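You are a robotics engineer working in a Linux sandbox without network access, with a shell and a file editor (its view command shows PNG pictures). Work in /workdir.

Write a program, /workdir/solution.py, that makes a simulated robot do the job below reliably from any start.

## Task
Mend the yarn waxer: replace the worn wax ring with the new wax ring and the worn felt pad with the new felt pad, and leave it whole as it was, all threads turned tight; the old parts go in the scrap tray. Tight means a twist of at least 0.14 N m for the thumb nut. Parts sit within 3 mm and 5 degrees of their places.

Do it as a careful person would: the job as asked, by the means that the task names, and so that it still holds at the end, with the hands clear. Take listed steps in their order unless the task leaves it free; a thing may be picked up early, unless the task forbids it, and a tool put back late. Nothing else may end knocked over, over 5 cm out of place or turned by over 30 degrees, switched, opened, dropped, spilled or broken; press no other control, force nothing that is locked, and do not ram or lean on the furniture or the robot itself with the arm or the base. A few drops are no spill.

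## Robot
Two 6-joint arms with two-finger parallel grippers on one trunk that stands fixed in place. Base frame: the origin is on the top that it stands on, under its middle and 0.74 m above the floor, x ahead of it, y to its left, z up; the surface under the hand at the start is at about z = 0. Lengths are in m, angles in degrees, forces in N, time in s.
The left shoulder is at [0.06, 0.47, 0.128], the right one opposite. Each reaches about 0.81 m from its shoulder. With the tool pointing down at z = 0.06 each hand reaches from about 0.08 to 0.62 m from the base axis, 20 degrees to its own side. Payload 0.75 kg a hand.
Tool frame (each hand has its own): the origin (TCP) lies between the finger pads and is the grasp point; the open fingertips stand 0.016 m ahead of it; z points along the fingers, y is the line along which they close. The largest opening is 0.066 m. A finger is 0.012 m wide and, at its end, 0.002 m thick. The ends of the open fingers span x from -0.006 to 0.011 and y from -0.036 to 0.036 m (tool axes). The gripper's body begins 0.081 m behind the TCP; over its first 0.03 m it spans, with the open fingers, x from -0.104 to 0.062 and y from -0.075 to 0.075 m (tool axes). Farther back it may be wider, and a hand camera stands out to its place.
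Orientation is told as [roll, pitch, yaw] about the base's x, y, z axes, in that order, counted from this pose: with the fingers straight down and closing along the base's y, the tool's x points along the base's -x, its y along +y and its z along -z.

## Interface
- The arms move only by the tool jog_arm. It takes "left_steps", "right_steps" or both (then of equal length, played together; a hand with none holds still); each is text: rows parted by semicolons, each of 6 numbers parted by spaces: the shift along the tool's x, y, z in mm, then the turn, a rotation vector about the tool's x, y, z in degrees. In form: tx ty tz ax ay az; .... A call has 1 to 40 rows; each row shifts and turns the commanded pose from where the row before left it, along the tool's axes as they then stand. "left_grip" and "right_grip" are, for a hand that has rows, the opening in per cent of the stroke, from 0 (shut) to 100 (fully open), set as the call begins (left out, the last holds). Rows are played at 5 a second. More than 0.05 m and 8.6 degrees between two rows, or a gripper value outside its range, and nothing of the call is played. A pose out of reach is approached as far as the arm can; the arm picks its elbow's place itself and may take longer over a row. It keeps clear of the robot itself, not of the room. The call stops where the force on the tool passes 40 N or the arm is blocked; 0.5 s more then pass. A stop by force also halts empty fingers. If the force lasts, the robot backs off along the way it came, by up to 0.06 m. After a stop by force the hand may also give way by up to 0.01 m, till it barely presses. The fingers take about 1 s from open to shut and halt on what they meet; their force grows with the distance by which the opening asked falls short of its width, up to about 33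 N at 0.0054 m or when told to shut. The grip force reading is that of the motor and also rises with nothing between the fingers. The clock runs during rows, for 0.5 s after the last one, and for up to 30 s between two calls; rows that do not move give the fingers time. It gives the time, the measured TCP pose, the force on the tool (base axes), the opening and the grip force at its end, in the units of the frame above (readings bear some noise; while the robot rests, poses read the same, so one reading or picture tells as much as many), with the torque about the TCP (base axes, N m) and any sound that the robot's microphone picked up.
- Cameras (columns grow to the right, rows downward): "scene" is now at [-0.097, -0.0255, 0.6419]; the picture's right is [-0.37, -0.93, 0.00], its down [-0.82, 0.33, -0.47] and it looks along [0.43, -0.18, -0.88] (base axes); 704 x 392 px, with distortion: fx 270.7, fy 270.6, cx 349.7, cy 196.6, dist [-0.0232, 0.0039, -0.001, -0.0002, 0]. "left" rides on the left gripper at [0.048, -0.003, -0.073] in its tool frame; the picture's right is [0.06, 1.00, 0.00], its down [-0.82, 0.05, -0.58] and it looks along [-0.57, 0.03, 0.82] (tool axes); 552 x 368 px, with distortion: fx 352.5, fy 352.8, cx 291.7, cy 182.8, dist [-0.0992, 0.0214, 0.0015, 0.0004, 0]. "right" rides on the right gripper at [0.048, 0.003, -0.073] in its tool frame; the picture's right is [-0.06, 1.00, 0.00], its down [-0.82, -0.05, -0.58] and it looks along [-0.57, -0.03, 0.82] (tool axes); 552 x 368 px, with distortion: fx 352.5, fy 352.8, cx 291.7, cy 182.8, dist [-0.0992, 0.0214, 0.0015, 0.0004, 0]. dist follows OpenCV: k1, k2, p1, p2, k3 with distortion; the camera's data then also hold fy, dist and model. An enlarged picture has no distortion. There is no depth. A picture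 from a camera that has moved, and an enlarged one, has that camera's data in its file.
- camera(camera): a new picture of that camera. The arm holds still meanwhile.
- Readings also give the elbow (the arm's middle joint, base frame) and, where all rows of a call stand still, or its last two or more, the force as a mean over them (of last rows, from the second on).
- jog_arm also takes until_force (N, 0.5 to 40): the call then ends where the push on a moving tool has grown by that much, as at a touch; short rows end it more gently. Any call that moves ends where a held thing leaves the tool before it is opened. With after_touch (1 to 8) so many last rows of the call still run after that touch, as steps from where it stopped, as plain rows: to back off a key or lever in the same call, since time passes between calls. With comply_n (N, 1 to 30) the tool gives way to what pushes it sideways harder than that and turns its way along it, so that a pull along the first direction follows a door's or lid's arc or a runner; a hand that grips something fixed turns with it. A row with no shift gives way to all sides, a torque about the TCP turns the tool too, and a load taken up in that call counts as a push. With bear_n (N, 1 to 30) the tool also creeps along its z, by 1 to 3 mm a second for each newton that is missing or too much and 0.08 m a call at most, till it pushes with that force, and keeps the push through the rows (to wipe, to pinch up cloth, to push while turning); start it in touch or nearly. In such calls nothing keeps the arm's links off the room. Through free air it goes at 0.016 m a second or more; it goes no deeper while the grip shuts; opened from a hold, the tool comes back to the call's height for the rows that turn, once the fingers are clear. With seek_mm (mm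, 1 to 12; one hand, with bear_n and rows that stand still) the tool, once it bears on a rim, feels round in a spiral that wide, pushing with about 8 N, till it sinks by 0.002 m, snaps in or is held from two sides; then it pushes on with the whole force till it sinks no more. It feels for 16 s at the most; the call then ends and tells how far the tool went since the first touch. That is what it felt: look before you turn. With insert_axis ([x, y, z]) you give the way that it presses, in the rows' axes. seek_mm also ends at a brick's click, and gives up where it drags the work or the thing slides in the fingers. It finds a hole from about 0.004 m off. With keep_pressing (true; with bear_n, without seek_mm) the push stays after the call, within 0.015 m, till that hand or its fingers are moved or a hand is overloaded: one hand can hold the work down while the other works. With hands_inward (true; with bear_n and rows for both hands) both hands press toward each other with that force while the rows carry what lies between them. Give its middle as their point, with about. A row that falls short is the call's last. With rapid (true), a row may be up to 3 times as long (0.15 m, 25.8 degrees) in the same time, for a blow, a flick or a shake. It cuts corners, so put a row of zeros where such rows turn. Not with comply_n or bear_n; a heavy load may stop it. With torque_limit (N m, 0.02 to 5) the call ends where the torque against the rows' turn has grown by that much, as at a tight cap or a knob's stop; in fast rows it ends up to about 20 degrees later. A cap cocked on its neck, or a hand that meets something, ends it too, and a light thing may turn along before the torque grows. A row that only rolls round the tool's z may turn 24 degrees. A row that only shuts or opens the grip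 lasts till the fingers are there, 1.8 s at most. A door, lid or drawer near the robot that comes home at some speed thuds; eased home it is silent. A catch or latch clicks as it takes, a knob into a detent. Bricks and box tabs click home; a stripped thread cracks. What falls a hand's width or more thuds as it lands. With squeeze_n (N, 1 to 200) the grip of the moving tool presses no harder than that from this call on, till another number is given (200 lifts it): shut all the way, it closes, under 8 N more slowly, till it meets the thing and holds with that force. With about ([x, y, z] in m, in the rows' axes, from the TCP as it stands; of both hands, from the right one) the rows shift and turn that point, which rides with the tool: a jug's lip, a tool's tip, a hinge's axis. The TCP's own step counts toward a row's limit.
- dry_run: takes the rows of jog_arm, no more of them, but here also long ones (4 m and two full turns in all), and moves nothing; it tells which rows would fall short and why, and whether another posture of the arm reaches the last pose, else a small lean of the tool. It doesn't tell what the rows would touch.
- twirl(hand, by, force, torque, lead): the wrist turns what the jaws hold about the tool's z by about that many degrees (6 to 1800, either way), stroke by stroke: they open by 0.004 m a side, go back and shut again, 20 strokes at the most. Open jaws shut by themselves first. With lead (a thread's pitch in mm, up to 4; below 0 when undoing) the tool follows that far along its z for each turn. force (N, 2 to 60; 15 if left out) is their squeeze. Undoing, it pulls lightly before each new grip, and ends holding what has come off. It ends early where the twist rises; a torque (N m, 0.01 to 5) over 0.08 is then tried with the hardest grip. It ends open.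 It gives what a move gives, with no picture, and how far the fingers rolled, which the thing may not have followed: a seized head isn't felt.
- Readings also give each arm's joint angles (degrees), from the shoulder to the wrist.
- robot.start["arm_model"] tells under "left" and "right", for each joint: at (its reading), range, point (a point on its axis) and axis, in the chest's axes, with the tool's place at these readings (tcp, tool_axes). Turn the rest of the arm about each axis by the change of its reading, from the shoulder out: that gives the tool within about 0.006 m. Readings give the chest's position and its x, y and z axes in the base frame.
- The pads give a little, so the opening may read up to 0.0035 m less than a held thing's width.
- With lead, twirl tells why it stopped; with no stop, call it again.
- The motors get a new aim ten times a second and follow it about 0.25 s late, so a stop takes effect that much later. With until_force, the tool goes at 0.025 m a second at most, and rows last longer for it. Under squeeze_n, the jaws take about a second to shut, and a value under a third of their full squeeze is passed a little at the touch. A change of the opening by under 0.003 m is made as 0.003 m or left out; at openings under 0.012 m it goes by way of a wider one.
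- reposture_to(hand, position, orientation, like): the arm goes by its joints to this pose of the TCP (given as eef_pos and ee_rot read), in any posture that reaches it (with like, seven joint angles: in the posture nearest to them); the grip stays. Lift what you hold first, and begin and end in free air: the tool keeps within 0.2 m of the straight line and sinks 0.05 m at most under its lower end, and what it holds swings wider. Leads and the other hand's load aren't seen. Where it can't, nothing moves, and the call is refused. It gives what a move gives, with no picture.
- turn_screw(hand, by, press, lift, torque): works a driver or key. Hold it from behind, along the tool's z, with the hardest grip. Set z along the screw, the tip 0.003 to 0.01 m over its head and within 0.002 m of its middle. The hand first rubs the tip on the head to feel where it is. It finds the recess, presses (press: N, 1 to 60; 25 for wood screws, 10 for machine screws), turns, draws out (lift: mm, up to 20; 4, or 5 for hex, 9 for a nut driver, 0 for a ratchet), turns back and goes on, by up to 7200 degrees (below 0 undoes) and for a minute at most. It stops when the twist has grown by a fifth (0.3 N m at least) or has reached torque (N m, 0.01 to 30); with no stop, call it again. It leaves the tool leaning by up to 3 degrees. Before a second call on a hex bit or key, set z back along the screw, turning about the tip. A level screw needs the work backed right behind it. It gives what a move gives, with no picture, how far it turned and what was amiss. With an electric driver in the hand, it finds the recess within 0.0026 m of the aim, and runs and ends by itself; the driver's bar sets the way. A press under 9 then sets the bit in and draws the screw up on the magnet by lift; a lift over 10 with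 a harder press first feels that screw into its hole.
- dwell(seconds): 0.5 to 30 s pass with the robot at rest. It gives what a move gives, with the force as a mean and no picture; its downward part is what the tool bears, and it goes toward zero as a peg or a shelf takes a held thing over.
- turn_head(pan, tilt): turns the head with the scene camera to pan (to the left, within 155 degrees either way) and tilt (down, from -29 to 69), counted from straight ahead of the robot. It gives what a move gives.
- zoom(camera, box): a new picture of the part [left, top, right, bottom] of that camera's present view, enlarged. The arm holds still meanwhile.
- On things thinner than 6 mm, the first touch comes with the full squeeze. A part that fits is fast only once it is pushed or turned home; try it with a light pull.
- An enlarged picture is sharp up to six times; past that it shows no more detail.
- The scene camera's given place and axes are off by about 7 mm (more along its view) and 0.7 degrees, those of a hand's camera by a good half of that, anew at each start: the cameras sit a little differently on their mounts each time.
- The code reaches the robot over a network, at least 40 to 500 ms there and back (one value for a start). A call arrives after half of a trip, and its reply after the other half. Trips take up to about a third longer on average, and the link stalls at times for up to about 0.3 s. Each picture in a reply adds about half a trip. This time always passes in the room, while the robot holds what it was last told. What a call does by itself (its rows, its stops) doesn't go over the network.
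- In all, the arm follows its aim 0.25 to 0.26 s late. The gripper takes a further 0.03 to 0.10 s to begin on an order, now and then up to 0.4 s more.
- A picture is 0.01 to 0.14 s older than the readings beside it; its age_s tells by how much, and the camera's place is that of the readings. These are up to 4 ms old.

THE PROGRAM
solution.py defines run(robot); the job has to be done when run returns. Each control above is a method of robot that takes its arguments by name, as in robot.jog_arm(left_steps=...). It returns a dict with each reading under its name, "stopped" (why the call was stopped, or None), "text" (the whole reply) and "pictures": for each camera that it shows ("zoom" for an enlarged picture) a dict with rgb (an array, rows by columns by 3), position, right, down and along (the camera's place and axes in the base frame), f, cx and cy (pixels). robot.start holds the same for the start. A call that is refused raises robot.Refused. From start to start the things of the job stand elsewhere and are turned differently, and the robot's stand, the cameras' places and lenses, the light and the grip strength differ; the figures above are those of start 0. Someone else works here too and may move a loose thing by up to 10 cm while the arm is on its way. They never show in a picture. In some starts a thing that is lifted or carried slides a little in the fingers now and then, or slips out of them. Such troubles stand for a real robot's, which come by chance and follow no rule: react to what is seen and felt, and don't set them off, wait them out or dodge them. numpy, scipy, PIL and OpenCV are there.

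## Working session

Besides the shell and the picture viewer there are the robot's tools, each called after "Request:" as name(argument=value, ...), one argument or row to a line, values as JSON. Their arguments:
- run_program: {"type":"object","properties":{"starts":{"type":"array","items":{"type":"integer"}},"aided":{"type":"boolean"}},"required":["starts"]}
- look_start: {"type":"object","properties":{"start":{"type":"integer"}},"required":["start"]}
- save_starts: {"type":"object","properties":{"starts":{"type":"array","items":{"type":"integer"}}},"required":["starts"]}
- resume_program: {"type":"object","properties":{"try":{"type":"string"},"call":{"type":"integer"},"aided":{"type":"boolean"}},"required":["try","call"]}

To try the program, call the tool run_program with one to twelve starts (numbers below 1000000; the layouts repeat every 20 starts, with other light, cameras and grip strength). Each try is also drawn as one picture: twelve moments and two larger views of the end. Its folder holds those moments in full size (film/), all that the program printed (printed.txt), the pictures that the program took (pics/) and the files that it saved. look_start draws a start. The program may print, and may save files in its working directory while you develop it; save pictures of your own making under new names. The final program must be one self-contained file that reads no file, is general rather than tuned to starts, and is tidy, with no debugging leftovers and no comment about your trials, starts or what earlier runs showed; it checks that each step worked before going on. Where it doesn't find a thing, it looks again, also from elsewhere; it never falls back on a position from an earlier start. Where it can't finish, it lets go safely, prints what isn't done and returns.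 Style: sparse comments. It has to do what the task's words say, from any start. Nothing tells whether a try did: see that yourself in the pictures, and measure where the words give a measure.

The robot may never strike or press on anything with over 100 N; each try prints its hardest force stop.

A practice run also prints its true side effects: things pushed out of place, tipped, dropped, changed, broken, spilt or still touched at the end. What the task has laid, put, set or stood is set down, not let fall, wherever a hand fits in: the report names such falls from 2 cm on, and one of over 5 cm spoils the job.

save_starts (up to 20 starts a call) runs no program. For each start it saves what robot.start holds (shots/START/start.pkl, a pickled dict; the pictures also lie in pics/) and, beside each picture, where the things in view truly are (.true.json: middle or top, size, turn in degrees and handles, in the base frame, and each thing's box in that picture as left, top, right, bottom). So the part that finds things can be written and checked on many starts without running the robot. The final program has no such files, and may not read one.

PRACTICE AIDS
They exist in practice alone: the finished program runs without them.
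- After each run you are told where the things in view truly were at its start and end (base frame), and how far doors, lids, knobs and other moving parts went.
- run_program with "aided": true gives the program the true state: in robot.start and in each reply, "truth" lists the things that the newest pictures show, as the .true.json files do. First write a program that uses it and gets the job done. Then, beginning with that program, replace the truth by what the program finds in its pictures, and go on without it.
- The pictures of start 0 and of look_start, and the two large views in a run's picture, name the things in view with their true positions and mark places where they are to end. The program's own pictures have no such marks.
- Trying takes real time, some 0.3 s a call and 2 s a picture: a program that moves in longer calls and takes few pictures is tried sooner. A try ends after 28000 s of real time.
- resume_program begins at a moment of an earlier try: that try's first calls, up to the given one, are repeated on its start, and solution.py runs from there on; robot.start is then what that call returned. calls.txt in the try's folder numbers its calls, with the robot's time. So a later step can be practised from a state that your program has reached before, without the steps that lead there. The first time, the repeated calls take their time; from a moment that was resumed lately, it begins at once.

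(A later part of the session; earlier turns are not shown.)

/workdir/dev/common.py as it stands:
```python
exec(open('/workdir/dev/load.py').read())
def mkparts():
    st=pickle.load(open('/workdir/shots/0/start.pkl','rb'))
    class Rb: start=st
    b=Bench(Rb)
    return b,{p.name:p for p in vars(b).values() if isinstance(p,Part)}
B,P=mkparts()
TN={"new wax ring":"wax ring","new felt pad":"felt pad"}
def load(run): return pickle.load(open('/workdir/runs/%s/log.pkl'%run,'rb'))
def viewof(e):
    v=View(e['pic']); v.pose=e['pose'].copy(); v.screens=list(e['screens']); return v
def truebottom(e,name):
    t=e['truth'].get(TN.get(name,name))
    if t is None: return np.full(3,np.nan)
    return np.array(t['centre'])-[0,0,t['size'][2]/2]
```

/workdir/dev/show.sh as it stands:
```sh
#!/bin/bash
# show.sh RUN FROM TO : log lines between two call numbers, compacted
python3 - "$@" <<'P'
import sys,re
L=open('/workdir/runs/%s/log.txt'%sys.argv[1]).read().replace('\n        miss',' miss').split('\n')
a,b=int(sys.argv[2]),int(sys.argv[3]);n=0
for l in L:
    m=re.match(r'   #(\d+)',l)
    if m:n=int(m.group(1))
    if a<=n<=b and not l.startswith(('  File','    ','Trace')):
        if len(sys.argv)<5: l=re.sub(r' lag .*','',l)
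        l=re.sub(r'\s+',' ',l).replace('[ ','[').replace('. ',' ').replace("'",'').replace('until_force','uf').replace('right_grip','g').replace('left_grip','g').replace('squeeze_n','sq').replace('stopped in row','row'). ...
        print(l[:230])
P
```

```bash
cd /workdir && dev/show.sh 043_start19 281 296 | cut -c1-180; echo; dev/show.sh 043_start22 306 322 | cut -c1-180; echo;  dev/show.sh 043_start21 177 188 | cut -c1-180
```

```text
 #281 r [-1.4 0.8 14.1 -0 0.9 0 ] {uf: 20} p [198.7 -36.8 145.8] F [0.4 0.6 1.9] tz 0.01 w 47.2/14.5 miss [2.1 1.1 1.9]
 #282 camera {camera: right}
 find[282] measure_hold porcelain disc 15 score 0.97 at [197.9 -28.2 128.3] moved [-0.1 0 0.1] tilt 1 -true [5.9 -0.3 -1.2]
 find[282] measure_hold porcelain disc 1 score 0.95 at [197.9 -28.3 128.4] moved [-0.1 -0 0.2] tilt 0 -true [5.9 -0.3 -1.1]
 waxer[282] True share 0.96 [197 -30.2 0.1] tilt 0.02 -true [6 -0.2]
 #283 r [2.4 -0.5 2.8 0.8 -0.7 -0 ] {uf: 12} p [197.4 -38.4 137.3] F [1.7 5.7 2.4] tz -0.02 w 47.2/14.3 miss [1.2 -0.7 -0.6]
 #284 r [-1 1.3 7.8 -0.2 0.3 0.2] {uf: 12} p [196.7 -37.4 133.9] F [1.1 2.8 2.8] tz 0.04 w 47.2/14.5 miss [0.4 0.3 1.1]
 #285 r [-0 0.3 7.2 -0.1 0.5 0.2] {uf: 12} p [196.1 -38 128.1] F [0.2 0.6 2.8] tz 0.02 w 47.2/14.2 miss [-0.2 -0.4 -0.8]
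slide right (after #285)
 #286 r [-1.1 -0.6 10.6 -0.1 -0.2 0.1] {uf: 12} p [196.5 -37.9 118.3] F [1.4 1 2.2] tz -0.01 w 47.2/14.7 miss [0.2 -0.3 0.8]
 #287 r [-0.9 -0 11.4 -0.1 -0 -0 ] {uf: 12} p [197.9 -38.3 109.4] F [0.4 -2.8 8 ] tz 0.02 w 47.2/15.0 miss [1.6 -0.7 2.6]
lower right (after #287)
slide right (after #287)
 #288 r [-0.8 1.2 11.8 -0 0.1 0 ] {uf: 10} p [197.7 -38.9 95.6] F [1.5 -0.5 3.2] tz 0.01 w 47.2/14.7 miss [1.3 -1.3 -1.9]
 #289 r [-1.4 1.2 9.9 -0 -0.1 0 ] {uf: 10} p [198 -38.9 85.1] F [0.6 -3.1 4.7] tz 0.02 w 47.2/14.6 miss [1.6 -1.3 -0.6]
 #290 r [-1.4 1.4 11.3 -0 -0.2 -0 ] {uf: 10} p [197.9 -38.5 76.7] F [1 -5.6 9.7] tz 0.01 w 47.2/14.8 miss [1.5 -0.9 2.9]
 #291 r [-1.1 1.1 14.8 0 -0.4 -0.1] {uf: 10} p [199.5 -34.5 67 ] F [2.8 -2.7 12 ] tz -0.05 w 47.2/14.7 miss [3 3.2 5.4]
 #292 r [0 0 0 0 0 0.] {g: 90.77} p [193 -34.5 57.9] F [1.1 -0.2 1.5] tz 0.00 w 60.2/0.3 
 #293 r [-3.6 0.8 -34.1 -0 -2 -0.1] p [192 -35.1 71.8] F [1 -0.3 -10.4] tz 0.03 w 60.2/0.1 miss [-0.8 -0.6 -6.2]
 #294 r [5.5 1.7 -84 -0.1 0 -0.3] p [190.8 -33.8 160.4] F [-0.2 0.7 -2.9] tz -0.01 w 60.0/0.1 miss [-1.1 1.4 4.7]
install porcelain disc (after #294)
height_seen porcelain disc (after #294)
look_at_waxer right (after #294)
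 #295 r [76.3 -5 8.7 -0.4 0.3 1 ] {g: 100.0} p [173.7 -106.4 162.7] F [1.3 6.2 1 ] tz 0.02 w 66.0/0.1 miss [-0.3 0.2 3.1]
 #296 camera {camera: right}
 waxer[296] True share 0.98 [203.8 -37.7 -0 ] tilt 0.00 -true [6.8 -1.7]
 find[296] find_on_spindle porcelain disc 16 score 0.78 at [204 -37.4 59.3] moved [0.2 0.3 -0.7] tilt 0 -true [7 -1.3 -1.2]
install new felt pad (after #296)
fetch new felt pad (after #296)
pick left new felt pad (after #296)

 #306 r [0.8 0.6 15.2 -0.7 1 0.1] {uf: 20} p [311 -86.8 143.8] F [0.4 0.8 3 ] tz 0.03 w 47.3/13.9 miss [-0.2 2.9 0.7]
 #307 camera {camera: right}
 find[307] measure_hold porcelain disc 15 score 1.06 at [312.6 -87.4 126 ] moved [-0 0.1 -0.2] tilt 1 -true [5.6 -0.4 -1.5]
 find[307] measure_hold porcelain disc 1 score 1.04 at [312.6 -87.3 126 ] moved [-0 0.1 -0.2] tilt 1 -true [5.6 -0.4 -1.5]
 waxer[307] True share 1.00 [311.4 -90.5 0 ] tilt 0.01 -true [6.4 -1.5]
 #308 r [3.8 -0.3 -3.7 1.1 -1.1 -0.4] {uf: 12} p [311.5 -91.2 135 ] F [5.6 7.5 -0.4] tz 0.04 w 47.3/14.3 miss [0.6 -1.5 -2.5]
 #309 r [-1 1.8 2.8 -0.5 -0.3 -0.1] {uf: 12} p [311.1 -90 131.9] F [5.1 6.6 -0.1] tz 0.01 w 47.3/14.6 miss [0.2 -0.3 -0.6]
 #310 r [-0.4 -0.4 10.7 -0.2 1.1 0 ] {uf: 12} p [309.4 -89.7 129.8] F [0 0 0.8] tz -0.01 w 47.3/14.2 miss [-1.6 -0 1.2]
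slide right (after #310)
 #311 r [-1.3 -2.2 12 0.3 0.2 0.1] {uf: 12} p [310.4 -88.8 121.4] F [1.4 0.9 1.4] tz -0.02 w 47.3/14.3 miss [-0.6 0.9 3.2]
 #312 r [0.1 -1.4 14.8 0.1 0.3 0.2] {uf: 12} p [309.7 -89.1 109.8] F [-1.9 -1 6.1] tz -0.03 w 47.3/14.4 miss [-1.3 0.6 3.2]
lower right (after #312)
slide right (after #312)
 #313 r [-0.4 -1.5 9.6 0 0.1 0.1] {uf: 10} p [309.3 -89.8 97.9] F [-1.4 -0.7 3.5] tz -0.02 w 47.3/14.2 miss [-1.7 -0.1 -2.3]
 #314 r [-1.3 -1.4 7.3 -0.1 -0.2 0.1] {uf: 10} p [309.1 -89.7 89.9] F [-1.7 -0.9 3 ] tz -0.01 w 47.3/14.5 miss [-2 0 -0.6]
 #315 r [-1.3 -1.7 8.9 -0.1 -0.3 0.2] {uf: 10} p [309.5 -89.4 81.6] F [-3.5 -1.1 4.6] tz -0.04 w 47.3/14.4 miss [-1.6 0.3 0.7]
 #316 r [-0.8 -1.7 10.2 0 -0.4 0.3] {uf: 10} p [310.8 -87.9 73.4] F [-2.5 0.3 9.5] tz 0.02 w 47.3/15.0 miss [-0.4 1.9 2.2]
 #317 r [1.2 -1.6 11.8 0.2 0.5 0.2] {uf: 10} p [311.7 -86.7 67.7] F [-1.6 1.8 13 ] tz 0.02 w 47.3/15.0 miss [0.5 3.1 6.2]
 #318 r [0 0 0 0 0 0.] {g: 90.77} p [316 -92 60.2] F [-1.3 1.2 3.8] tz 0.02 w 60.1/0.2 
 #319 r [-4 1.1 -34 -0.1 -1.8 -0.1] p [315.1 -92.5 72.2] F [-1.1 0.3 -10.1] tz -0.04 w 60.1/0.5 miss [-0.9 -0.8 -8 ]
 #320 r [3.3 2.2 -83.2 -0.1 0 -0.3] p [317.7 -92.4 159.4] F [1 0.7 -3 ] tz 0.00 w 60.1/0.1 miss [2.8 -0 4 ]
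install porcelain disc (after #320)
height_seen porcelain disc (after #320)
look_at_waxer right (after #320)
 #321 r [78.4 3.8 6.8 -0.1 -0.6 -0.7] {g: 100.0} p [270.6 -152.6 161.8] F [4 4.2 1.5] tz 0.03 w 66.0/0.0 miss [1.3 -1.4 2.7]
 #322 camera {camera: right}
 waxer[322] True share 0.98 [302.1 -93.5 -0 ] tilt 0.00 -true [4.1 -0.5]
 find[322] find_on_spindle porcelain disc 16 score 0.82 at [302.1 -93.3 59.7] moved [0.1 0.1 -0.3] tilt 0 -true [4.1 -0.3 -0.8]
install new felt pad (after #322)
fetch new felt pad (after #322)
pick left new felt pad (after #322)

 #177 r [-4.9 1.6 97.2 -0.3 1.2 -0.4] {uf: 20} p [199.5 -308.2 61.9] F [0.6 -0.4 2.9] tz 0.03 w 28.5/4.5 miss [0.2 -0.9 0.4]
 #178 camera {camera: right}
 find[178] measure_hold worn felt pad 15 score 0.75 at [201.5 -304.8 33 ] moved [0.3 6.5 -6.2] tilt 31 -true [1.5 4.9 -10.1]
 find[178] measure_hold worn felt pad 1 score 0.59 at [201.2 -311 38.6] moved [-0.1 0.3 -0.5] tilt 0 -true [1.2 1 -3.9]
 #179 r [-16.1 -4 9.3 -0.8 30.7 0.8] {uf: 10} p [201.2 -297.5 46 ] F [-1.4 -3.6 0.5] tz 0.00 w 28.5/4.5 miss [1.4 1.8 1.2]
 #180 r [-3.7 2.8 14.3 -0.2 0.4 -0.3] {uf: 10} p [200.1 -299.9 34.2] F [0 0.1 2.6] tz -0.03 w 28.5/4.3 miss [0.2 -0.6 -0.6]
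 #181 r [-7.2 -0.2 8.7 -0.1 -0.2 -0.1] {uf: 10} p [200 -300.1 23.5] F [0 0.7 3.8] tz 0.01 w 28.1/4.1 miss [0.1 -0.8 0.7]
 #182 r [-7.1 -0.4 7.9 -0.1 -0.1 0 ] {uf: 10} p [200.5 -299.6 19.7] F [-1.9 0.7 4.6] tz 0.05 w 28.1/3.6 STOP touch miss [0.6 -0.3 6.9]
 #183 r [0 0 0 0 0 0.] {g: 66.11} p [200.2 -299.4 19.8] F [0.2 0.4 2.2] tz 0.00 w 43.3/0.0 
 #184 r [-0.5 0.7 -25 0.2 -0.8 0.2] p [199.4 -289.4 34.4] F [0.5 0.6 -3.9] tz 0.01 w 43.3/0.1 miss [-1 -1.9 -1.5]
 #185 r [75.2 1.8 -97.4 0.4 0.1 -0.1] p [200 -289.8 156.9] F [0.1 0.2 -3.1] tz -0.02 w 43.3/0.0 miss [0.8 -0.6 0.5]
scrap worn felt pad (after #185)
look_into_tray (after #185)
 #186 r [25.1 31.6 8.7 -19.3 -33 59.5] p [159.1 -297.8 159 ] F [2.3 3.2 2 ] tz 0.05 w 43.3/0.1 miss [0.8 -2 1.2]
 #187 r [41.9 -0.9 -0.2 0.5 -0.2 46.8] {g: 100.0} p [117.5 -302.8 160.7] F [1.6 3.9 0.4] tz 0.02 w 65.9/0.1 miss [0.4 -0.4 1.1]
 #188 camera {camera: right}
 tray[188] True [220 -330.] -true [-3 -5.]
 find[188] identify worn felt pad 3 score 0.85 at [204.3 -311.4 5.8] moved [1.1 -0.2 1.8] tilt 0 -true [-0.7 -2.4 1.3]
 find[188] identify worn felt pad 66 score 0.88 at [204.8 -311.3 4.9] moved [1.7 -1.6 -2.4] tilt 4 -true [-0.2 -2.6 0.4]
scrap worn wax ring (after #188)
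fetch worn wax ring (after #188)
take_hold right worn wax ring (after #188)
look_at_waxer right (after #188)
```

```bash
cd /workdir && dev/show.sh 043_start24 167 175 | cut -c1-180; dev/show.sh 043_start22 197 205 | cut -c1-180; grep -h "measure_hold worn felt" runs/043*/log.txt | sed -E 's/ +/ /g' | awk '{print $1,$6,$8,$(NF-5),$(NF-4),$(NF-3),$(NF-2),$(NF-1),$NF}' | paste - - | head -30; G=0.8 python3 dev/v6.py 4 300 043_start21:178 043_start24:168 043_start22:198 043_start23:178 >/dev/null
```

```text
 #167 r [-6.8 5.7 94.8 -0.1 -0.1 -0.5] {uf: 20} p [247.4 -313.3 61.8] F [1.4 0.8 2.4] tz 0.00 w 29.0/2.8 miss [1.2 0.9 0.1]
 #168 camera {camera: right}
 find[168] measure_hold worn felt pad 15 score 0.93 at [245 -314.4 39.1] moved [-0.1 -0 0.2] tilt 1 -true [-1 1.7 -4.4]
 find[168] measure_hold worn felt pad 1 score 0.91 at [245 -314.3 39.1] moved [-0.1 0 0.1] tilt 1 -true [-1 1.7 -4.4]
 #169 r [-1.1 0.1 21.2 -0.8 -0.1 1.1] {uf: 10} p [245.9 -313.7 40.4] F [1.2 1 2.4] tz 0.07 w 29.0/2.3 miss [-0.5 0.5 -0.1]
 #170 r [-0.8 -0.4 9.9 -0.1 0.1 0.2] {uf: 10} p [246.2 -314.2 31.1] F [0.8 0.5 3.3] tz 0.00 w 29.0/3.1 miss [-0.2 -0.1 0.6]
 #171 r [-1.3 -0.1 12.6 0.1 -0.2 -0.4] {uf: 10} p [247 -313.6 20.8] F [-1.4 -0.3 11.4] tz 0.06 w 29.0/3.2 miss [0.6 0.5 2.4]
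 #172 r [0 0 0 0 0 0.] {g: 66.11} p [248.2 -314.1 20.9] F [0.7 -1.2 2.4] tz -0.04 w 43.9/0.0 
 #173 r [-5.5 -2.4 -29 0.6 -1.5 0.1] p [248.5 -312.7 39 ] F [-0.1 -0.4 -4.7] tz 0.05 w 43.9/0.0 miss [-0.4 -0.2 -1.9]
 #174 r [11.6 -2.4 -118.3 0.2 0.1 0.5] p [248.2 -313.6 155.5] F [0.9 -1.3 -3.5] tz 0.04 w 43.9/0.2 miss [0.2 -0.3 -1.5]
scrap worn felt pad (after #174)
look_into_tray (after #174)
 #175 r [92.9 36.4 0.6 -3.4 -3.8 69.3] {g: 100.0} p [147.1 -323.8 164.6] F [1.9 3.1 1.2] tz -0.01 w 66.0/0.1 miss [2.5 0.3 3.8]
 #197 r [-8.9 -9.2 94.4 0.4 -0.4 1 ] {uf: 20} p [259.4 -343.7 62.4] F [0.6 -0.1 1.8] tz 0.00 w 26.8/4.0 miss [-1 0.2 1.2]
 #198 camera {camera: right}
 find[198] measure_hold worn felt pad 15 score 0.89 at [264.6 -343.5 33.3] moved [3.3 2.4 -6.6] tilt 7 -true [8.2 1 -9.2]
 find[198] measure_hold worn felt pad 1 score 0.70 at [261.1 -345.8 40.3] moved [-0.2 0.1 0.3] tilt 1 -true [5.2 -0.9 -2.2]
 #199 r [-4.2 1.3 11.7 4 6.1 -0.8] {uf: 10} p [258.8 -344 48.1] F [-2.5 -2.4 0 ] tz 0.00 w 26.8/3.8 miss [-0.2 -0.3 1.2]
 #200 r [0.7 -0.6 14.7 -0.8 0.5 1.1] {uf: 10} p [259.2 -343.9 36.4] F [-0.4 1.2 2.9] tz 0.02 w 26.8/4.1 miss [0.1 -0.1 -0.5]
 #201 r [-2.3 0.4 11.2 0.2 0.1 -0.2] {uf: 10} p [258.6 -344.3 25.5] F [0.8 -0.6 5.3] tz -0.03 w 26.8/3.9 miss [-0.5 -0.5 0.5]
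 #202 r [-2.9 0.2 10.1 0.2 -0.3 -0.3] {uf: 10} p [259.1 -343.8 21.3] F [1.7 1 3.7] tz 0.00 w 26.7/3.6 STOP touch miss [-0 0.1 6.4]
 #203 r [0 0 0 0 0 0.] {g: 66.11} p [259.3 -345 21.6] F [3.2 -0.6 3.7] tz -0.01 w 43.5/0.0 
 #204 r [-1.3 1 -24.7 -0.1 -0.7 -0.1] p [260.4 -343.1 40.7] F [1 0.9 -3.9] tz 0.03 w 43.7/0.1 miss [-2.2 -0.7 -0.5]
 #205 r [27.2 0.2 -112.3 -0.2 0 -0.6] p [259.7 -342 154.6] F [0.7 0.5 -2.9] tz 0.01 w 43.7/0.1 miss [-0.4 0.6 -1.1]
scrap worn felt pad (after #205)
look_into_tray (after #205)
find[163] 15 0.86 7 -true [ 8.1 0.7 -3.3]	find[163] 1 0.80 5 -true [ 7.8 0.2 -2.1]
find[166] 15 0.72 7 -true [ 9.5 1.7 -4.8]	find[166] 1 0.70 5 -true [ 9.1 1.4 -3.8]
find[169] 15 0.85 1 -true [ 7.7 1.3 -3.5]	find[169] 1 0.86 0 -true [ 7.7 1.3 -3.4]
find[170] 15 1.02 7 -true [ 5.8 1.4 -3.7]	find[170] 1 1.00 5 -true [ 5.6 1. -2.7]
find[173] 15 0.97 5 -true [ 5. 7.2 -1.3]	find[173] 1 0.94 5 -true [ 4.9 7.2 -1.2]
find[176] 15 0.91 tilt 1 -true [5. 7.1 0.3]	find[176] 1 0.92 tilt 1 -true [5. 7.1 0.4]
find[171] 15 0.86 7 -true [ 3.7 0.5 -4.1]	find[171] 1 0.65 3 -true [ 2.8 -0.5 -1.5]
find[174] 15 0.81 14 -true [ 8.3 -1.3 -10.5]	find[174] 1 0.74 6 -true [ 3.3 -1.2 -3.2]
find[178] 15 0.75 31 -true [ 1.5 4.9 -10.1]	find[178] 1 0.59 0 -true [ 1.2 1. -3.9]
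find[192] 15 0.74 7 -true [ 6.1 0.8 -3.5]	find[192] 1 0.54 3 -true [ 5.7 -0.4 -0.6]
find[195] 15 0.86 -true [ 9. 1.8 -9. ]	find[195] 1 0.76 6 -true [ 5.3 -0.3 -2.7]
find[198] 15 0.89 7 -true [ 8.2 1. -9.2]	find[198] 1 0.70 1 -true [ 5.2 -0.9 -2.2]
find[170] 15 1.03 6 -true [ 1.7 -1. -3.8]	find[170] 1 1.02 5 -true [ 1.5 -1. -3.4]
find[174] 15 0.86 6 -true [ 3.8 -1.1 -2.6]	find[174] 1 0.81 5 -true [ 3.6 -1. -2.3]
find[178] 15 0.73 1 -true [ 1.2 -1.4 -4.4]	find[178] 1 0.74 -true [ 1.1 -1.5 -4. ]
find[162] 15 0.93 tilt 7 -true [-1.9 1.9 -3.2]	find[162] 1 0.70 tilt 4 -true [-2.5 1.1 -1.5]
find[165] 15 0.79 6 -true [ 1.2 0.3 -3.9]	find[165] 1 0.79 6 -true [ 1.2 0.3 -3.9]
find[168] 15 0.93 tilt 1 -true [-1. 1.7 -4.4]	find[168] 1 0.91 tilt 1 -true [-1. 1.7 -4.4]
find[182] 15 1.00 tilt 6 -true [-0.2 3.5 -2.4]	find[182] 1 0.96 tilt 5 -true [-0.4 3.2 -1.7]
find[185] 15 0.97 tilt 6 -true [-1.7 3.4 -2.3]	find[185] 1 0.97 5 -true [-1.8 3.4 -2. ]
find[188] 15 0.87 tilt 1 -true [-0.8 4. -2.3]	find[188] 1 0.87 tilt 1 -true [-0.8 3.9 -2.1]
find[192] 15 1.00 tilt 6 -true [-0.5 6.6 -3.4]	find[192] 1 0.85 tilt 3 -true [-0.7 6.2 -2.6]
find[195] 15 0.92 tilt 5 -true [-3.7 2.3 -0.9]	find[195] 1 0.90 tilt 5 -true [-3.8 2.3 -0.8]
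find[198] 15 0.94 tilt 0 -true [-1.4 0.6 0.8]	find[198] 1 0.93 tilt 0 -true [-1.4 0.6 0.8]
```

View /workdir/pics/m.png

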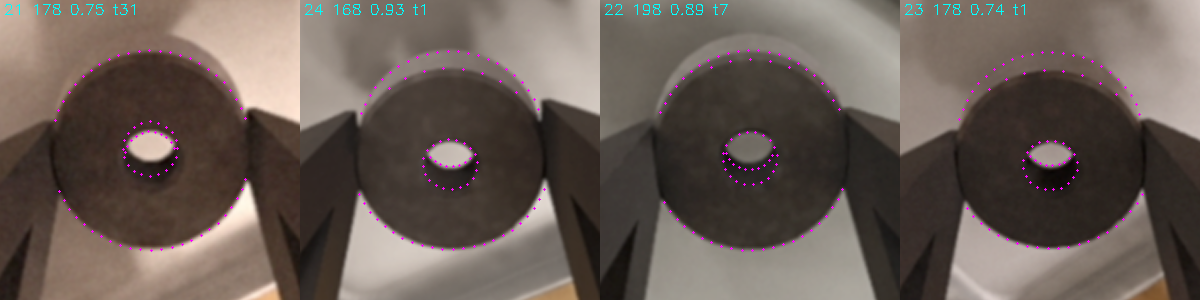

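```bash
cd /workdir && wc -l src/*.py && cat src/a_geom.py src/b_arm.py
```

```text
  105 src/a_geom.py
  134 src/b_arm.py
   41 src/c_shapes.py
  196 src/d_vision.py
   58 src/e_calib.py
   93 src/f_table.py
  134 src/g_parts.py
  172 src/h_hand.py
  168 src/i_bench.py
  189 src/j_handling.py
  361 src/k_job.py
 1651 total
"""Mend the yarn waxer: swap its wax ring and felt pad, and put it together again."""
from functools import cached_property, lru_cache
from itertools import product
from operator import itemgetter

import cv2
import numpy as np
from scipy.spatial.transform import Rotation

MM = 0.001
DEG = np.pi / 180
UP = np.array([0.0, 0.0, 1.0])
FINGERS_DOWN = np.diag([-1.0, 1.0, -1.0])
first = itemgetter(0)


class Trouble(Exception):
    """A step did not work."""


def pose(R, t):
    T = np.eye(4)
    T[:3, :3], T[:3, 3] = R, t
    return T


def inv(T):
    return pose(T[:3, :3].T, -T[:3, :3].T @ T[:3, 3])


def apply(T, points):
    return np.asarray(points, float) @ T[:3, :3].T + T[:3, 3]


def turn(vector):
    return Rotation.from_rotvec(vector).as_matrix()


def rotvec(R):
    return Rotation.from_matrix(R).as_rotvec()


def norm(v):
    return float(np.linalg.norm(v))


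def unit(v):
    return np.asarray(v, float) / (norm(v) + 1e-12)


def skew(v):
    return np.cross(np.eye(3), v)


def nudged(T, twist):
    """T turned about its own origin by twist[3:] and shifted by twist[:3], in the outer axes."""
    return pose(turn(twist[3:]) @ T[:3, :3], T[:3, 3] + twist[:3])


def twist_to(T, goal):
    return np.r_[goal[:3, 3] - T[:3, 3], rotvec(goal[:3, :3] @ T[:3, :3].T)]


def shifted(T, shift):
    return pose(T[:3, :3], T[:3, 3] + shift)


def turned(T, point, vector):
    """T turned about a point."""
    return pose(turn(vector), point) @ shifted(T, -point)


def at_height(T, z):
    return shifted(T, (z - T[2, 3]) * UP)


def upright(position, yaw=0.0):
    return pose(turn(yaw * UP), position)


def hand_pose(position, yaw):
    return pose(turn(yaw * UP) @ FINGERS_DOWN, position)


def yaw_of(T):
    return float(np.arctan2(-T[0, 1], T[1, 1]))


def tilt_of(T, axis=UP):
    return float(np.arccos(np.clip(T[:3, 2] @ axis, -1, 1)))


def swing(a, b):
    """The shortest turn that takes direction a to direction b, as a rotation vector."""
    axis = np.cross(a, b)
    return unit(axis) * np.arctan2(norm(axis), np.dot(a, b))


def heading(yaw):
    return np.array([np.cos(yaw), np.sin(yaw), 0.0])


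def wrap(angle, period=2 * np.pi):
    return (angle + period / 2) % period - period / 2

JOINTS = [0, 1, 3, 4, 5, 6]


class Kinematics:
    def __init__(self, start, side):
        model, chest = start["arm_model"][side], np.array(start["chest position"])
        self.home = np.radians(model["at"])[JOINTS]
        self.points = np.array(model["point"])[JOINTS] + chest
        self.axes = np.array([unit(model["axis"][j]) for j in JOINTS])
        R = Rotation.from_matrix(np.array(model["tool_axes"]).T).as_matrix()
        self.tool = pose(R, model["tcp"] + chest)
        self.shoulder, self.wrist = self.points[1], apply(inv(self.tool), self.points[4])
        self.span = norm(self.points[2] - self.points[1]) + norm(self.points[4] - self.points[2])

    def links(self, q):
        T, axes, points = np.eye(4), [], []
        for axis, point, R in zip(self.axes, self.points, turn(self.axes * (q - self.home)[:, None])):
            axes.append(T[:3, :3] @ axis)
            points.append(apply(T, point))
            T = T @ pose(R, point - R @ point)
        return T @ self.tool, np.array(axes), np.array(points)

    def forward(self, q):
        """The tool's pose and its Jacobian."""
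        T, axes, points = self.links(q)
        return T, np.vstack([np.cross(axes, T[:3, 3] - points).T, axes.T])

    def solve(self, goal, q):
        q = np.array(q, float)
        for _ in range(40):
            T, J = self.forward(q)
            step = np.linalg.solve(J.T @ J + 1e-6 * np.eye(6), J.T @ twist_to(T, goal))
            size = abs(step).max()
            q += step * min(1.0, 0.3 / (size + 1e-12))
            if size < 1e-6:
                break
        return q


class Arm:
    """An arm whose readings are off by joint offsets and whose joints stick within a band round their aim."""
    STROKE = 0.0661
    LEVERS = np.array([0.45, 0.45, 0.35, 0.2, 0.2, 0.02])
    BANDS = np.array([0.17, 0.62, 0.42, 0.25, 0.22, 0.2]) * DEG

    def __init__(self, robot, side, error):
        self.robot, self.side, self.error = robot, side, error
        self.chain = Kinematics(robot.start, side)
        self.note(robot.start)
        self.aim, self.strain = self.read, np.zeros(6)

    def note(self, reply):
        R = Rotation.from_euler("xyz", reply[self.side + "_ee_rot"], degrees=True).as_matrix()
        self.read = pose(R @ FINGERS_DOWN, reply[self.side + "_eef_pos"])
        self.q = self.chain.solve(self.read, np.radians(reply[self.side + "_joint angles"])[JOINTS])
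        self.width = reply[self.side + "_gripper_width"]
        self.force = np.array(reply[self.side + "_ft_force"])
        self.twist = float(np.dot(reply[self.side + "_wrist_torque"], self.read[:3, 2]))

    @property
    def pose(self):
        """Where the hand truly is."""
        return self.chain.forward(self.q + self.error[:6])[0] @ nudged(np.eye(4), self.error[6:])

    @property
    def lag(self):
        return np.clip(self.chain.solve(self.aim, self.q) - self.q, -2.5 * DEG, 2.5 * DEG)

    def joints_for(self, goal):
        return self.chain.solve(goal @ inv(nudged(np.eye(4), self.error[6:])), self.q) - self.error[:6]

    def joint_way(self, start, q):
        """How the joints run at the end of a straight way from the pose start to q."""
        T, J = self.chain.forward(q)
        return np.linalg.solve(J.T @ J + 1e-6 * np.eye(6), J.T @ twist_to(start, T))

    def bearing(self, point):
        return np.arctan2(*(point - self.chain.shoulder)[1::-1])

    def roll_at(self, T):
        return wrap(yaw_of(T) - self.bearing(apply(T, self.chain.wrist)))

    def reaches(self, T):
        palm, wrist = apply(T, [-0.07 * UP, self.chain.wrist]) - self.chain.shoulder
        roll, out = abs(self.roll_at(T)), norm(wrist[:2])
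        nearest = 0.155 if roll < 30 * DEG or T[2, 3] > 0.14 else 0.19
        if min(norm(palm[:2]), out) < nearest or norm(wrist) > self.chain.span - 0.014 or roll > 150 * DEG:
            return False
        slope = np.arctan2(wrist[2], out) - np.arccos(norm(wrist) / self.chain.span)
        forearm = np.cos(slope) * unit(wrist * [1, 1, 0]) + np.sin(slope) * UP
        return forearm @ T[:3, 2] > np.cos(100 * DEG)

    def command(self, aim, step=0.03, spin=7 * DEG, rest=0, opening=None, **options):
        """Moves the commanded pose straight to aim, and returns why it stopped short, if it did."""
        twist = twist_to(self.aim, aim)
        count = int(np.clip(np.ceil(max(norm(twist[:3]) / step, norm(twist[3:]) / spin)), 1, 40 - rest))
        rows, T = [], self.aim
        for _ in range(count):
            rows.append(np.r_[twist[:3] @ T[:3, :3] / MM, twist[3:] @ T[:3, :3] / DEG] / count)
            T = nudged(T, twist / count)
        rows += [np.zeros(6)] * rest
        options[self.side + "_steps"] = "; ".join(" ".join("%.4f" % v for v in row) for row in rows)
        if opening is not None:
            options[self.side + "_grip"] = float(np.clip(100 * opening / self.STROKE, 0, 100))
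        before, lag = self.read, self.lag
        reply = self.robot.jog_arm(**options)
        self.note(reply)
        if reply["stopped"]:
            self.aim, self.strain = self.read, np.zeros(6)
        else:
            self.aim, went = aim, self.joint_way(before, self.q)
            self.strain = np.clip(self.strain + (self.lag - lag) / self.BANDS + went / (0.4 * DEG), -1, 1)
        return reply["stopped"]

    def move(self, goal, **options):
        """Heads for goal. The aim of a joint that has to set off or turn back first crosses that joint's band."""
        q = self.joints_for(goal)
        way = self.joint_way(self.read, q)
        share = np.clip(abs(way) * self.LEVERS / (2.5 * MM), 0, 1)
        lead = self.lag + share * (np.sign(way) - self.strain) * self.BANDS - 0.3 * (1 - share) * (q - self.q)
        return self.command(self.chain.forward(q + lead)[0], **options)

    def settle(self, goal, within):
        for _ in range(3):
            if norm(twist_to(self.pose, goal) * [1, 1, 1, 0.06, 0.06, 0.02]) > within:
                self.move(goal)

    def roll(self, angle, advance=0.0, **options):
        """Turns the last joint alone, while the hand goes along its axis by advance."""
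        steps = int(np.ceil(abs(angle) / (170 * DEG)))
        for _ in range(steps):
            stopped = self.command(self.aim @ upright(advance / steps * UP, angle / steps), **options)
            if stopped:
                return stopped
```

```bash
cd /workdir && cat src/h_hand.py src/i_bench.py
```

```text
SAFE_HEIGHT = 0.155
SEEN, SURE = 0.4, 0.65
YAWS = np.arange(-180, 180, 15) * DEG


def backed(T, up, back=0.0):
    return T @ upright([back, 0, -up])


def lifted_clear(T, opening, floor):
    """The hand's pose T, raised as far as it takes to keep the fingers off the floor."""
    return shifted(T, max(0, floor - apply(T, np.vstack(fingers(opening)))[:, 2].min()) * UP)


class Hand(Arm):
    """An arm with its camera and the part that it holds. hold is that part's pose in the tool frame."""
    BODY = hand_underside(Arm.STROKE)

    def __init__(self, robot, side, error):
        super().__init__(robot, side, error)
        self.told_mount = self.mount = inv(self.read) @ View(robot.start["pictures"][side]).pose
        self.part = self.hold = None
        self.room = Room(np.zeros(CELLS.shape[:2]))

    def camera(self):
        return self.pose @ self.mount

    def picture(self):
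        view = View(self.robot.camera(camera=self.side)["pictures"][self.side])
        self.read = view.pose @ inv(self.told_mount)
        self.q = self.chain.solve(self.read, self.q)
        view.pose = self.camera()
        return view

    def calibrate(self):
        mount, share = find_mount(self.picture(), self.pose, self.width)
        if share > 0.6:
            self.mount = mount
        return share > 0.85

    def look(self):
        """A view with the fingers and the held part screened off, from which that part's hold is measured anew."""
        view = self.picture()
        for finger in fingers(self.width + (2 * MM if self.part else 0)):
            view.screen(apply(self.pose, finger))
        if self.part:
            self.measure_hold(view)
            view.screen(apply(self.pose @ self.hold, self.part.solid))
        return view

    def measure_hold(self, view):
        part, T = self.part, self.pose @ self.hold
        poses = [turned(shifted(T, sunk * self.pose[:3, 2]), part.middle(T), pitch * self.pose[:3, 1])
                 for sunk, pitch in product([0, -5 * MM, 5 * MM], np.radians([0, -15, 15, -30, 30]))]
        slid = part.find(view, poses, 8 * MM, 5 * MM, 4 * MM, 8 * DEG)
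        kept = part.find(view, [T], 2 * MM, 2 * MM, 1.5 * MM, 2 * DEG)
        score, T = slid if slid[0] > kept[0] + 0.12 else kept
        if score > SEEN:
            self.hold = inv(self.pose) @ T

    def holds_squarely(self):
        x, _, z = self.hold[:3, 3]
        return tilt_of(self.hold, -UP) < 12 * DEG and abs(x) < 0.01 and -2 * MM < z - TIPS < self.part.height

    def check_hold(self):
        part = self.part
        if part and self.width < 1.2 * part.radius:
            self.part = None
            raise Trouble("the %s slipped out of the fingers" % part.name)

    def solids(self):
        """Convex solids that hold the hand and the arm."""
        elbow, wrist = self.chain.links(self.q)[2][[2, 4]]
        ball = slab(0.055, 0.055, -0.055, 0.055, 0.03)
        hand = np.vstack([self.BODY, grid(0.085, 0.075, -0.14, 0.1) - [0.02, 0, 0]])
        return [apply(self.pose, hand)] + [np.vstack([ball + a, ball + b]) for a, b in (
            (wrist, apply(self.pose, -0.14 * UP)), (wrist, elbow), (elbow, self.chain.shoulder))]

    def step(self, goal, **options):
        """Heads for goal, minding the held part. Tells whether the hand met something."""
        for _ in range(6):
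            stopped = self.move(goal, **options) or ""
            self.check_hold()
            if "left the tool" not in stopped:
                return bool(stopped)
        return False

    def go(self, goal, **options):
        if goal[2, 3] < min(SAFE_HEIGHT, self.pose[2, 3]) - 5 * MM:
            options.update(until_force=20, step=0.01)
        for _ in range(2):
            if not self.step(goal, **options) or norm(twist_to(self.pose, goal)[:3]) < 4 * MM:
                return
            options = dict(until_force=15, step=0.01)
        raise Trouble("the %s hand met something on its way" % self.side)

    def glide(self, goal, up, heights, force=12):
        """Goes along up, each step making good the last one's miss, till it touches. Tells whether it did."""
        for height in heights:
            aim = shifted(goal, height * up)
            way = np.sign(twist_to(self.pose, aim)[:3] @ up) * up
            if self.step(aim, step=0.005, until_force=force) or self.force @ way < -force:
                return True
        return False

    def rise(self):
        if self.pose[2, 3] < SAFE_HEIGHT - 8 * MM:
            self.go(at_height(self.pose, SAFE_HEIGHT), step=0.02)

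    def clearance(self, *poses):
        """The room that the hand has on straight ways through these poses."""
        way = [nudged(a, share * twist_to(a, b)) for a, b in zip(poses, poses[1:]) for share in np.linspace(0, 1, 7)]
        return np.mean([min(4, self.room.around(apply(T, self.BODY))) for T in way or poses])

    def travel(self, goal, **options):
        """Goes up, across and round what stands tall, and down to goal."""
        self.rise()
        start, above = self.pose, at_height(goal, max(goal[2, 3], SAFE_HEIGHT))
        rolls = [self.roll_at(start), self.roll_at(above)]
        points = (start[:3, 3] + above[:3, 3]) / 2 - np.outer([0, 0.05, 0.1], [1, 0, 0])
        vias = [hand_pose(point, self.bearing(point) + np.mean(rolls)) for point in points]
        vias = vias[:1] + [T for T in vias[1:] if self.reaches(T)]
        choice = np.argmax([self.clearance(start, T, above) - 0.3 * i for i, T in enumerate(vias)])
        if choice or abs(rolls[1] - rolls[0]) > 90 * DEG:
            self.go(vias[choice])
        self.go(above, **options)
        if above[2, 3] > goal[2, 3] + MM:
            self.go(goal)

    def withdraw(self):
        goal = hand_pose([0.3, self.chain.shoulder[1], 0.21], 0)
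        if norm(twist_to(self.pose, goal)[:3]) > 0.02:
            self.travel(goal)

    def visit(self, target, back, side=0.0):
        """Looks at target from about that far short of it, and from that far round to the side."""
        def vantage(far, angle):
            yaw = self.bearing(target) + side + angle
            T = at_height(hand_pose(target - far * heading(yaw), yaw), SAFE_HEIGHT + 4 * MM)
            cost = 40 * (far - back) + abs(angle) + 40 * max(0, abs(T[1, 3]) - 0.5)
            return (self.clearance(T) - cost if self.reaches(T) else -np.inf), T
        merit, T = max((vantage(*choice) for choice in product(back + np.arange(0, 0.25, 0.02), YAWS)), key=first)
        if merit == -np.inf:
            raise Trouble("the %s hand can't get near enough to look" % self.side)
        self.travel(T, opening=None if self.part else self.STROKE)
        return self.look()

    def shut(self, squeeze):
        for _ in range(2):
            if not self.command(self.aim, rest=4 if squeeze < 8 else 2, opening=0, squeeze_n=squeeze):
                return

    def grip(self, part):
        """Shuts the fingers on the part. Felt has to give a little, but not so much that its hole closes."""
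        for attempt, share in enumerate((1, 1.15, 0.95, 1.3, 1.6)):
            if attempt:
                self.open(2 * part.radius + (6 + attempt) * MM)
            self.shut(share * part.squeeze)
            dent = 2 * part.radius - self.width
            if not part.soft or 1.7 * MM < dent < part.squeeze * (2.1 + attempt / 2) * MM:
                break
        if not -2 * MM < dent < (11 if part.soft else 6) * MM:
            raise Trouble("the fingers missed the %s" % part.name)

    def open(self, opening):
        self.part = None
        self.command(self.aim, rest=1, opening=opening)

    def let_go(self):
        self.open(2 * self.part.radius + 0.012)
        self.go(backed(self.pose, 0.02), step=0.01)
        self.rise()
class Bench:
    """What lies where on the table, as the cameras tell it.

    stack holds the heights of the parts on the spindle, loose the poses of those that lie about.
    """
    AREA = grid(0.26, 0.52, 0) + [0.3, -0.05, 0]

    def __init__(self, robot):
        self.robot, self.calibration = robot, Calibration()
        self.right, self.left = self.hands = [Hand(robot, side, self.calibration.errors[side]) for side in ("right", "left")]
        white = [[-0.32, -0.5, -0.45], [-0.08, -0.2, 1.2]]
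        self.lower_disc = Part("lower disc", 48, 9, 35, white)
        self.old_ring = Part("worn wax ring", 38, 16, 44, [[-0.05, -0.05, -1.1], [0.16, 0.28, -0.2]])
        self.disc = Part("porcelain disc", 48, 9, 60, white)
        self.old_pad = Part("worn felt pad", 31.7, 9, 69, [[-0.3, -0.5, -1.7], [0, -0.15, -0.45]], bevel=0.4, squeeze=3.5)
        self.weight = Part("brass weight", 34, 16, 78, [[-0.05, 0.6, -2], [0.45, 2.2, 1]], squeeze=200)
        self.nut = Nut("thumb nut", 30, 19, 96, [[-0.35, -0.6, -3.5], [0.03, -0.12, -0.8]], bevel=2.1, squeeze=200)
        self.ring = Part("new wax ring", 38, 16, 44, [[-0.35, 0.22, -0.7], [0.1, 1, 1.2]])
        self.pad = Part("new felt pad", 31.7, 9, 69, [[0.4, -0.7, -2.6], [1.8, -0.1, -0.2]], bevel=0.4, squeeze=1.8)
        built = (self.lower_disc, self.old_ring, self.disc, self.old_pad, self.weight, self.nut)
        self.stack, self.loose = {part: part.seat for part in built}, {}
        self.head = self.overview = self.close_up = None
        self.waxer = self.tray = self.board = self.wood = self.tall = None

    def aim_head(self, pan, tilt):
        self.robot.turn_head(pan=pan, tilt=tilt)
        self.head = View(self.robot.camera(camera="scene")["pictures"]["scene"])
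        self.head.told = self.head.pose

    def from_head(self, view):
        return nudged(view.told, self.calibration.errors["scene"])

    def zoom(self, points):
        """An enlarged view of these points from the head."""
        self.head.pose = self.from_head(self.head)
        uv = self.head.pixels(points)
        low = np.clip(uv.min(0), 0, self.head.size - 30)
        high = np.clip(uv.max(0), low + 30, self.head.size)
        view = View(self.robot.zoom(camera="scene", box=[int(v) for v in (*low, *high)])["pictures"]["zoom"])
        view.told = view.pose
        view.pose = self.from_head(view)
        for solid in self.right.solids() + self.left.solids():
            view.screen(solid)
        return view

    def sight(self, view, camera):
        T = self.calibration.sight(view, camera, self.stack)
        if T is not None:
            self.waxer = T
            view.screen(apply(T, SPINDLE))
        return T is not None

    def sight_waxer(self, hand, view):
        """Measures the waxer in a hand's view. Tells whether it is about where it was."""
        self.calibration.loosen_waxer(0.7 * MM, 0.4 * DEG)
        return self.sight(view, hand.camera)

    def survey(self):
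        """Finds the waxer, the board, the tray, the bare wood and whatever stands tall. Tells whether it could."""
        view = self.overview = self.zoom(self.AREA)
        T, score = find_rectangle(from_above(view, greenness(view), PLATE_TOP), PLATE_HALF)
        if score < 0.45:
            return False
        self.calibration.place_waxer(T)
        self.close_up = self.zoom(apply(T, slab(0.13, 0.07, 0, 0.06, 0.01)))
        if not self.sight(self.close_up, lambda: self.from_head(self.close_up)):
            return False
        view.pose = self.from_head(view)
        known = cells_in(self.waxer, PLATE_HALF + 5 * MM)
        self.board, _ = find_rectangle(np.where(known, -1, from_above(view, greyness(view), BOARD_TOP)), BOARD_HALF)
        known |= cells_in(self.board, BOARD_HALF + 5 * MM)
        self.tray, score = find_rectangle(np.where(known, -1, from_above(view, greyness(view), TRAY_RIM)), TRAY_HALF)
        known |= cells_in(self.tray, TRAY_HALF + 15 * MM)
        wood = from_above(view, woodness(view), 0)
        self.wood = wood > 0
        self.tall = rising_outward((wood < 0) & ~known)
        self.right.room = self.left.room = self.room()
        return score > 0.35

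    def sight_tray(self, view):
        evidence = from_above(view, greyness(view), TRAY_RIM) * ~cells_in(self.waxer, PLATE_HALF + 0.02)
        near, far = (find_rectangle(evidence, TRAY_HALF, cells_near(self.tray[:3, 3], r)) for r in (0.006, 0.03))
        T, score = far if far[1] > near[1] + 0.05 else near
        if score > 0.35:
            self.tray = T
        return score > 0.35

    def on_spindle(self, height, yaw=0.0):
        return upright(apply(self.waxer, height * UP), yaw)

    def in_tray(self, part):
        if part not in self.loose:
            return False
        place = apply(inv(self.tray), part.middle(self.loose[part]))
        return (abs(place[:2]) < TRAY_HALF - 0.6 * part.radius).all() and tilt_of(self.loose[part]) < 12 * DEG

    def floor(self, part=None):
        """The heights of the surfaces on which a part can lie."""
        heights = np.zeros(CELLS.shape[:2], np.float32)
        heights[cells_in(self.board, BOARD_HALF)] = BOARD_TOP
        heights[cells_in(self.tray, TRAY_HALF)] = TRAY_FLOOR
        heights[cells_in(self.waxer, PLATE_HALF)] = PLATE_TOP
        if part is self.old_pad and self.disc in self.loose:
            heights[cells_near(self.loose[self.disc][:3, 3], self.disc.radius)] += self.disc.height
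        return heights

    def heights(self, but=None, spindle=True):
        heights = np.maximum(self.floor(), self.tall)
        rim = cells_in(self.tray, TRAY_HALF + 3 * MM) & ~cells_in(self.tray, TRAY_HALF - 8 * MM)
        things = [(rim, TRAY_RIM), (cells_near(np.zeros(2), 0.06), 0.06), (cells_near(np.zeros(2), 0.03), 1)]
        things += [(cells_near(hand.chain.shoulder, 0.085), 0.14) for hand in self.hands]
        things += [(cells_near(apply(self.waxer, [x, 0, 0]), 0.015), 0.072) for x in (-0.085, 0.085)]
        things += [(cells_near(self.waxer[:3, 3], 0.025), 0.122)] * spindle
        things += [(cells_near(part.middle(T), part.radius), apply(T, part.solid)[:, 2].max() + 3 * MM)
                   for part, T in self.loose.items() if part is not but]
        for cells, height in things:
            heights[cells] = np.maximum(heights[cells], height)
        return heights

    def room(self, but=None, spindle=True):
        return Room(self.heights(but, spindle))

    def forget(self, part):
        self.stack.pop(part, None)
        self.loose.pop(part, None)

    def find_on_spindle(self, view, part):
        """Tells whether the part is on the spindle, and notes how high."""
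        poses = [self.on_spindle(height) for height in np.arange(part.seat, STUD_TOP - 2 * MM, 3 * MM)]
        score, T = part.find(view, poses, 1 * MM, 0.6 * MM, 3 * MM, 1.5 * DEG)
        if score > SEEN:
            self.forget(part)
            self.stack[part] = apply(inv(self.waxer), T[:3, 3])[2]
        return score > SEEN

    def identify(self, view, part, point, radius):
        """The score and pose of the part, looked for within radius of point, lying flat or otherwise."""
        floor, spot = self.floor(part), point * [1, 1, 0]
        levels = np.unique(floor[cells_near(point, radius + 0.01)])
        flat = [part.resting(spot + (level + rise) * UP) for level in levels for rise in (0, -5 * MM, 5 * MM)]
        flat = part.find(view, flat, radius, radius, 4 * MM, 1 * DEG)
        leaning = [part.resting(spot + floor[cell_of(point)] / 2 * UP, lean) for lean in part.LEANS]
        leaning = part.find(view, leaning, radius, radius, radius, 8 * DEG)
        score, T = leaning if leaning[0] > flat[0] + 0.08 and tilt_of(leaning[1]) > 7 * DEG else flat
        lowest = apply(T, part.solid)[:, 2].min()
        afloat = max(0, levels[0] - lowest - 9 * MM, lowest - levels[-1] - 9 * MM)
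        return score - 50 * afloat, T

    def vacant(self, part, point):
        """Tells whether the part could lie at point: clear of the robot's feet, what stands tall and other parts."""
        taken = [(np.zeros(3), 0.065)] + [(hand.chain.shoulder, 0.125) for hand in self.hands]
        taken += [(other.middle(T), 0.02) for other, T in self.loose.items()
                  if other is not part and (part, other) != (self.old_pad, self.disc)]
        return self.tall[cell_of(point)] < 0.06 and all(norm((point - p)[:2]) > radius for p, radius in taken)

    def likely_places(self, view, part):
        """Where, of all that the view shows of the table, things look most like the part."""
        floor, found, places = self.floor(part), [], []
        for point in CELLS[24::24, ::24].reshape(-1, 2):
            T = upright([*point, floor[cell_of(point)]])
            if view.shows(T[:3, 3], -20) and self.tall[cell_of(point)] < 0.15:
                found.append(part.search(view, T, 0.035))
        for _, T in sorted(found, key=first, reverse=True):
            sight = part.middle(T) - view.pose[:3, 3]
            point = part.middle(T) + sight * (floor[cell_of(T[:3, 3])] - T[2, 3]) / sight[2]
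            if self.vacant(part, point) and all(norm((point - p)[:2]) > 0.02 for p in places):
                places.append(point)
        return places[:5]
```

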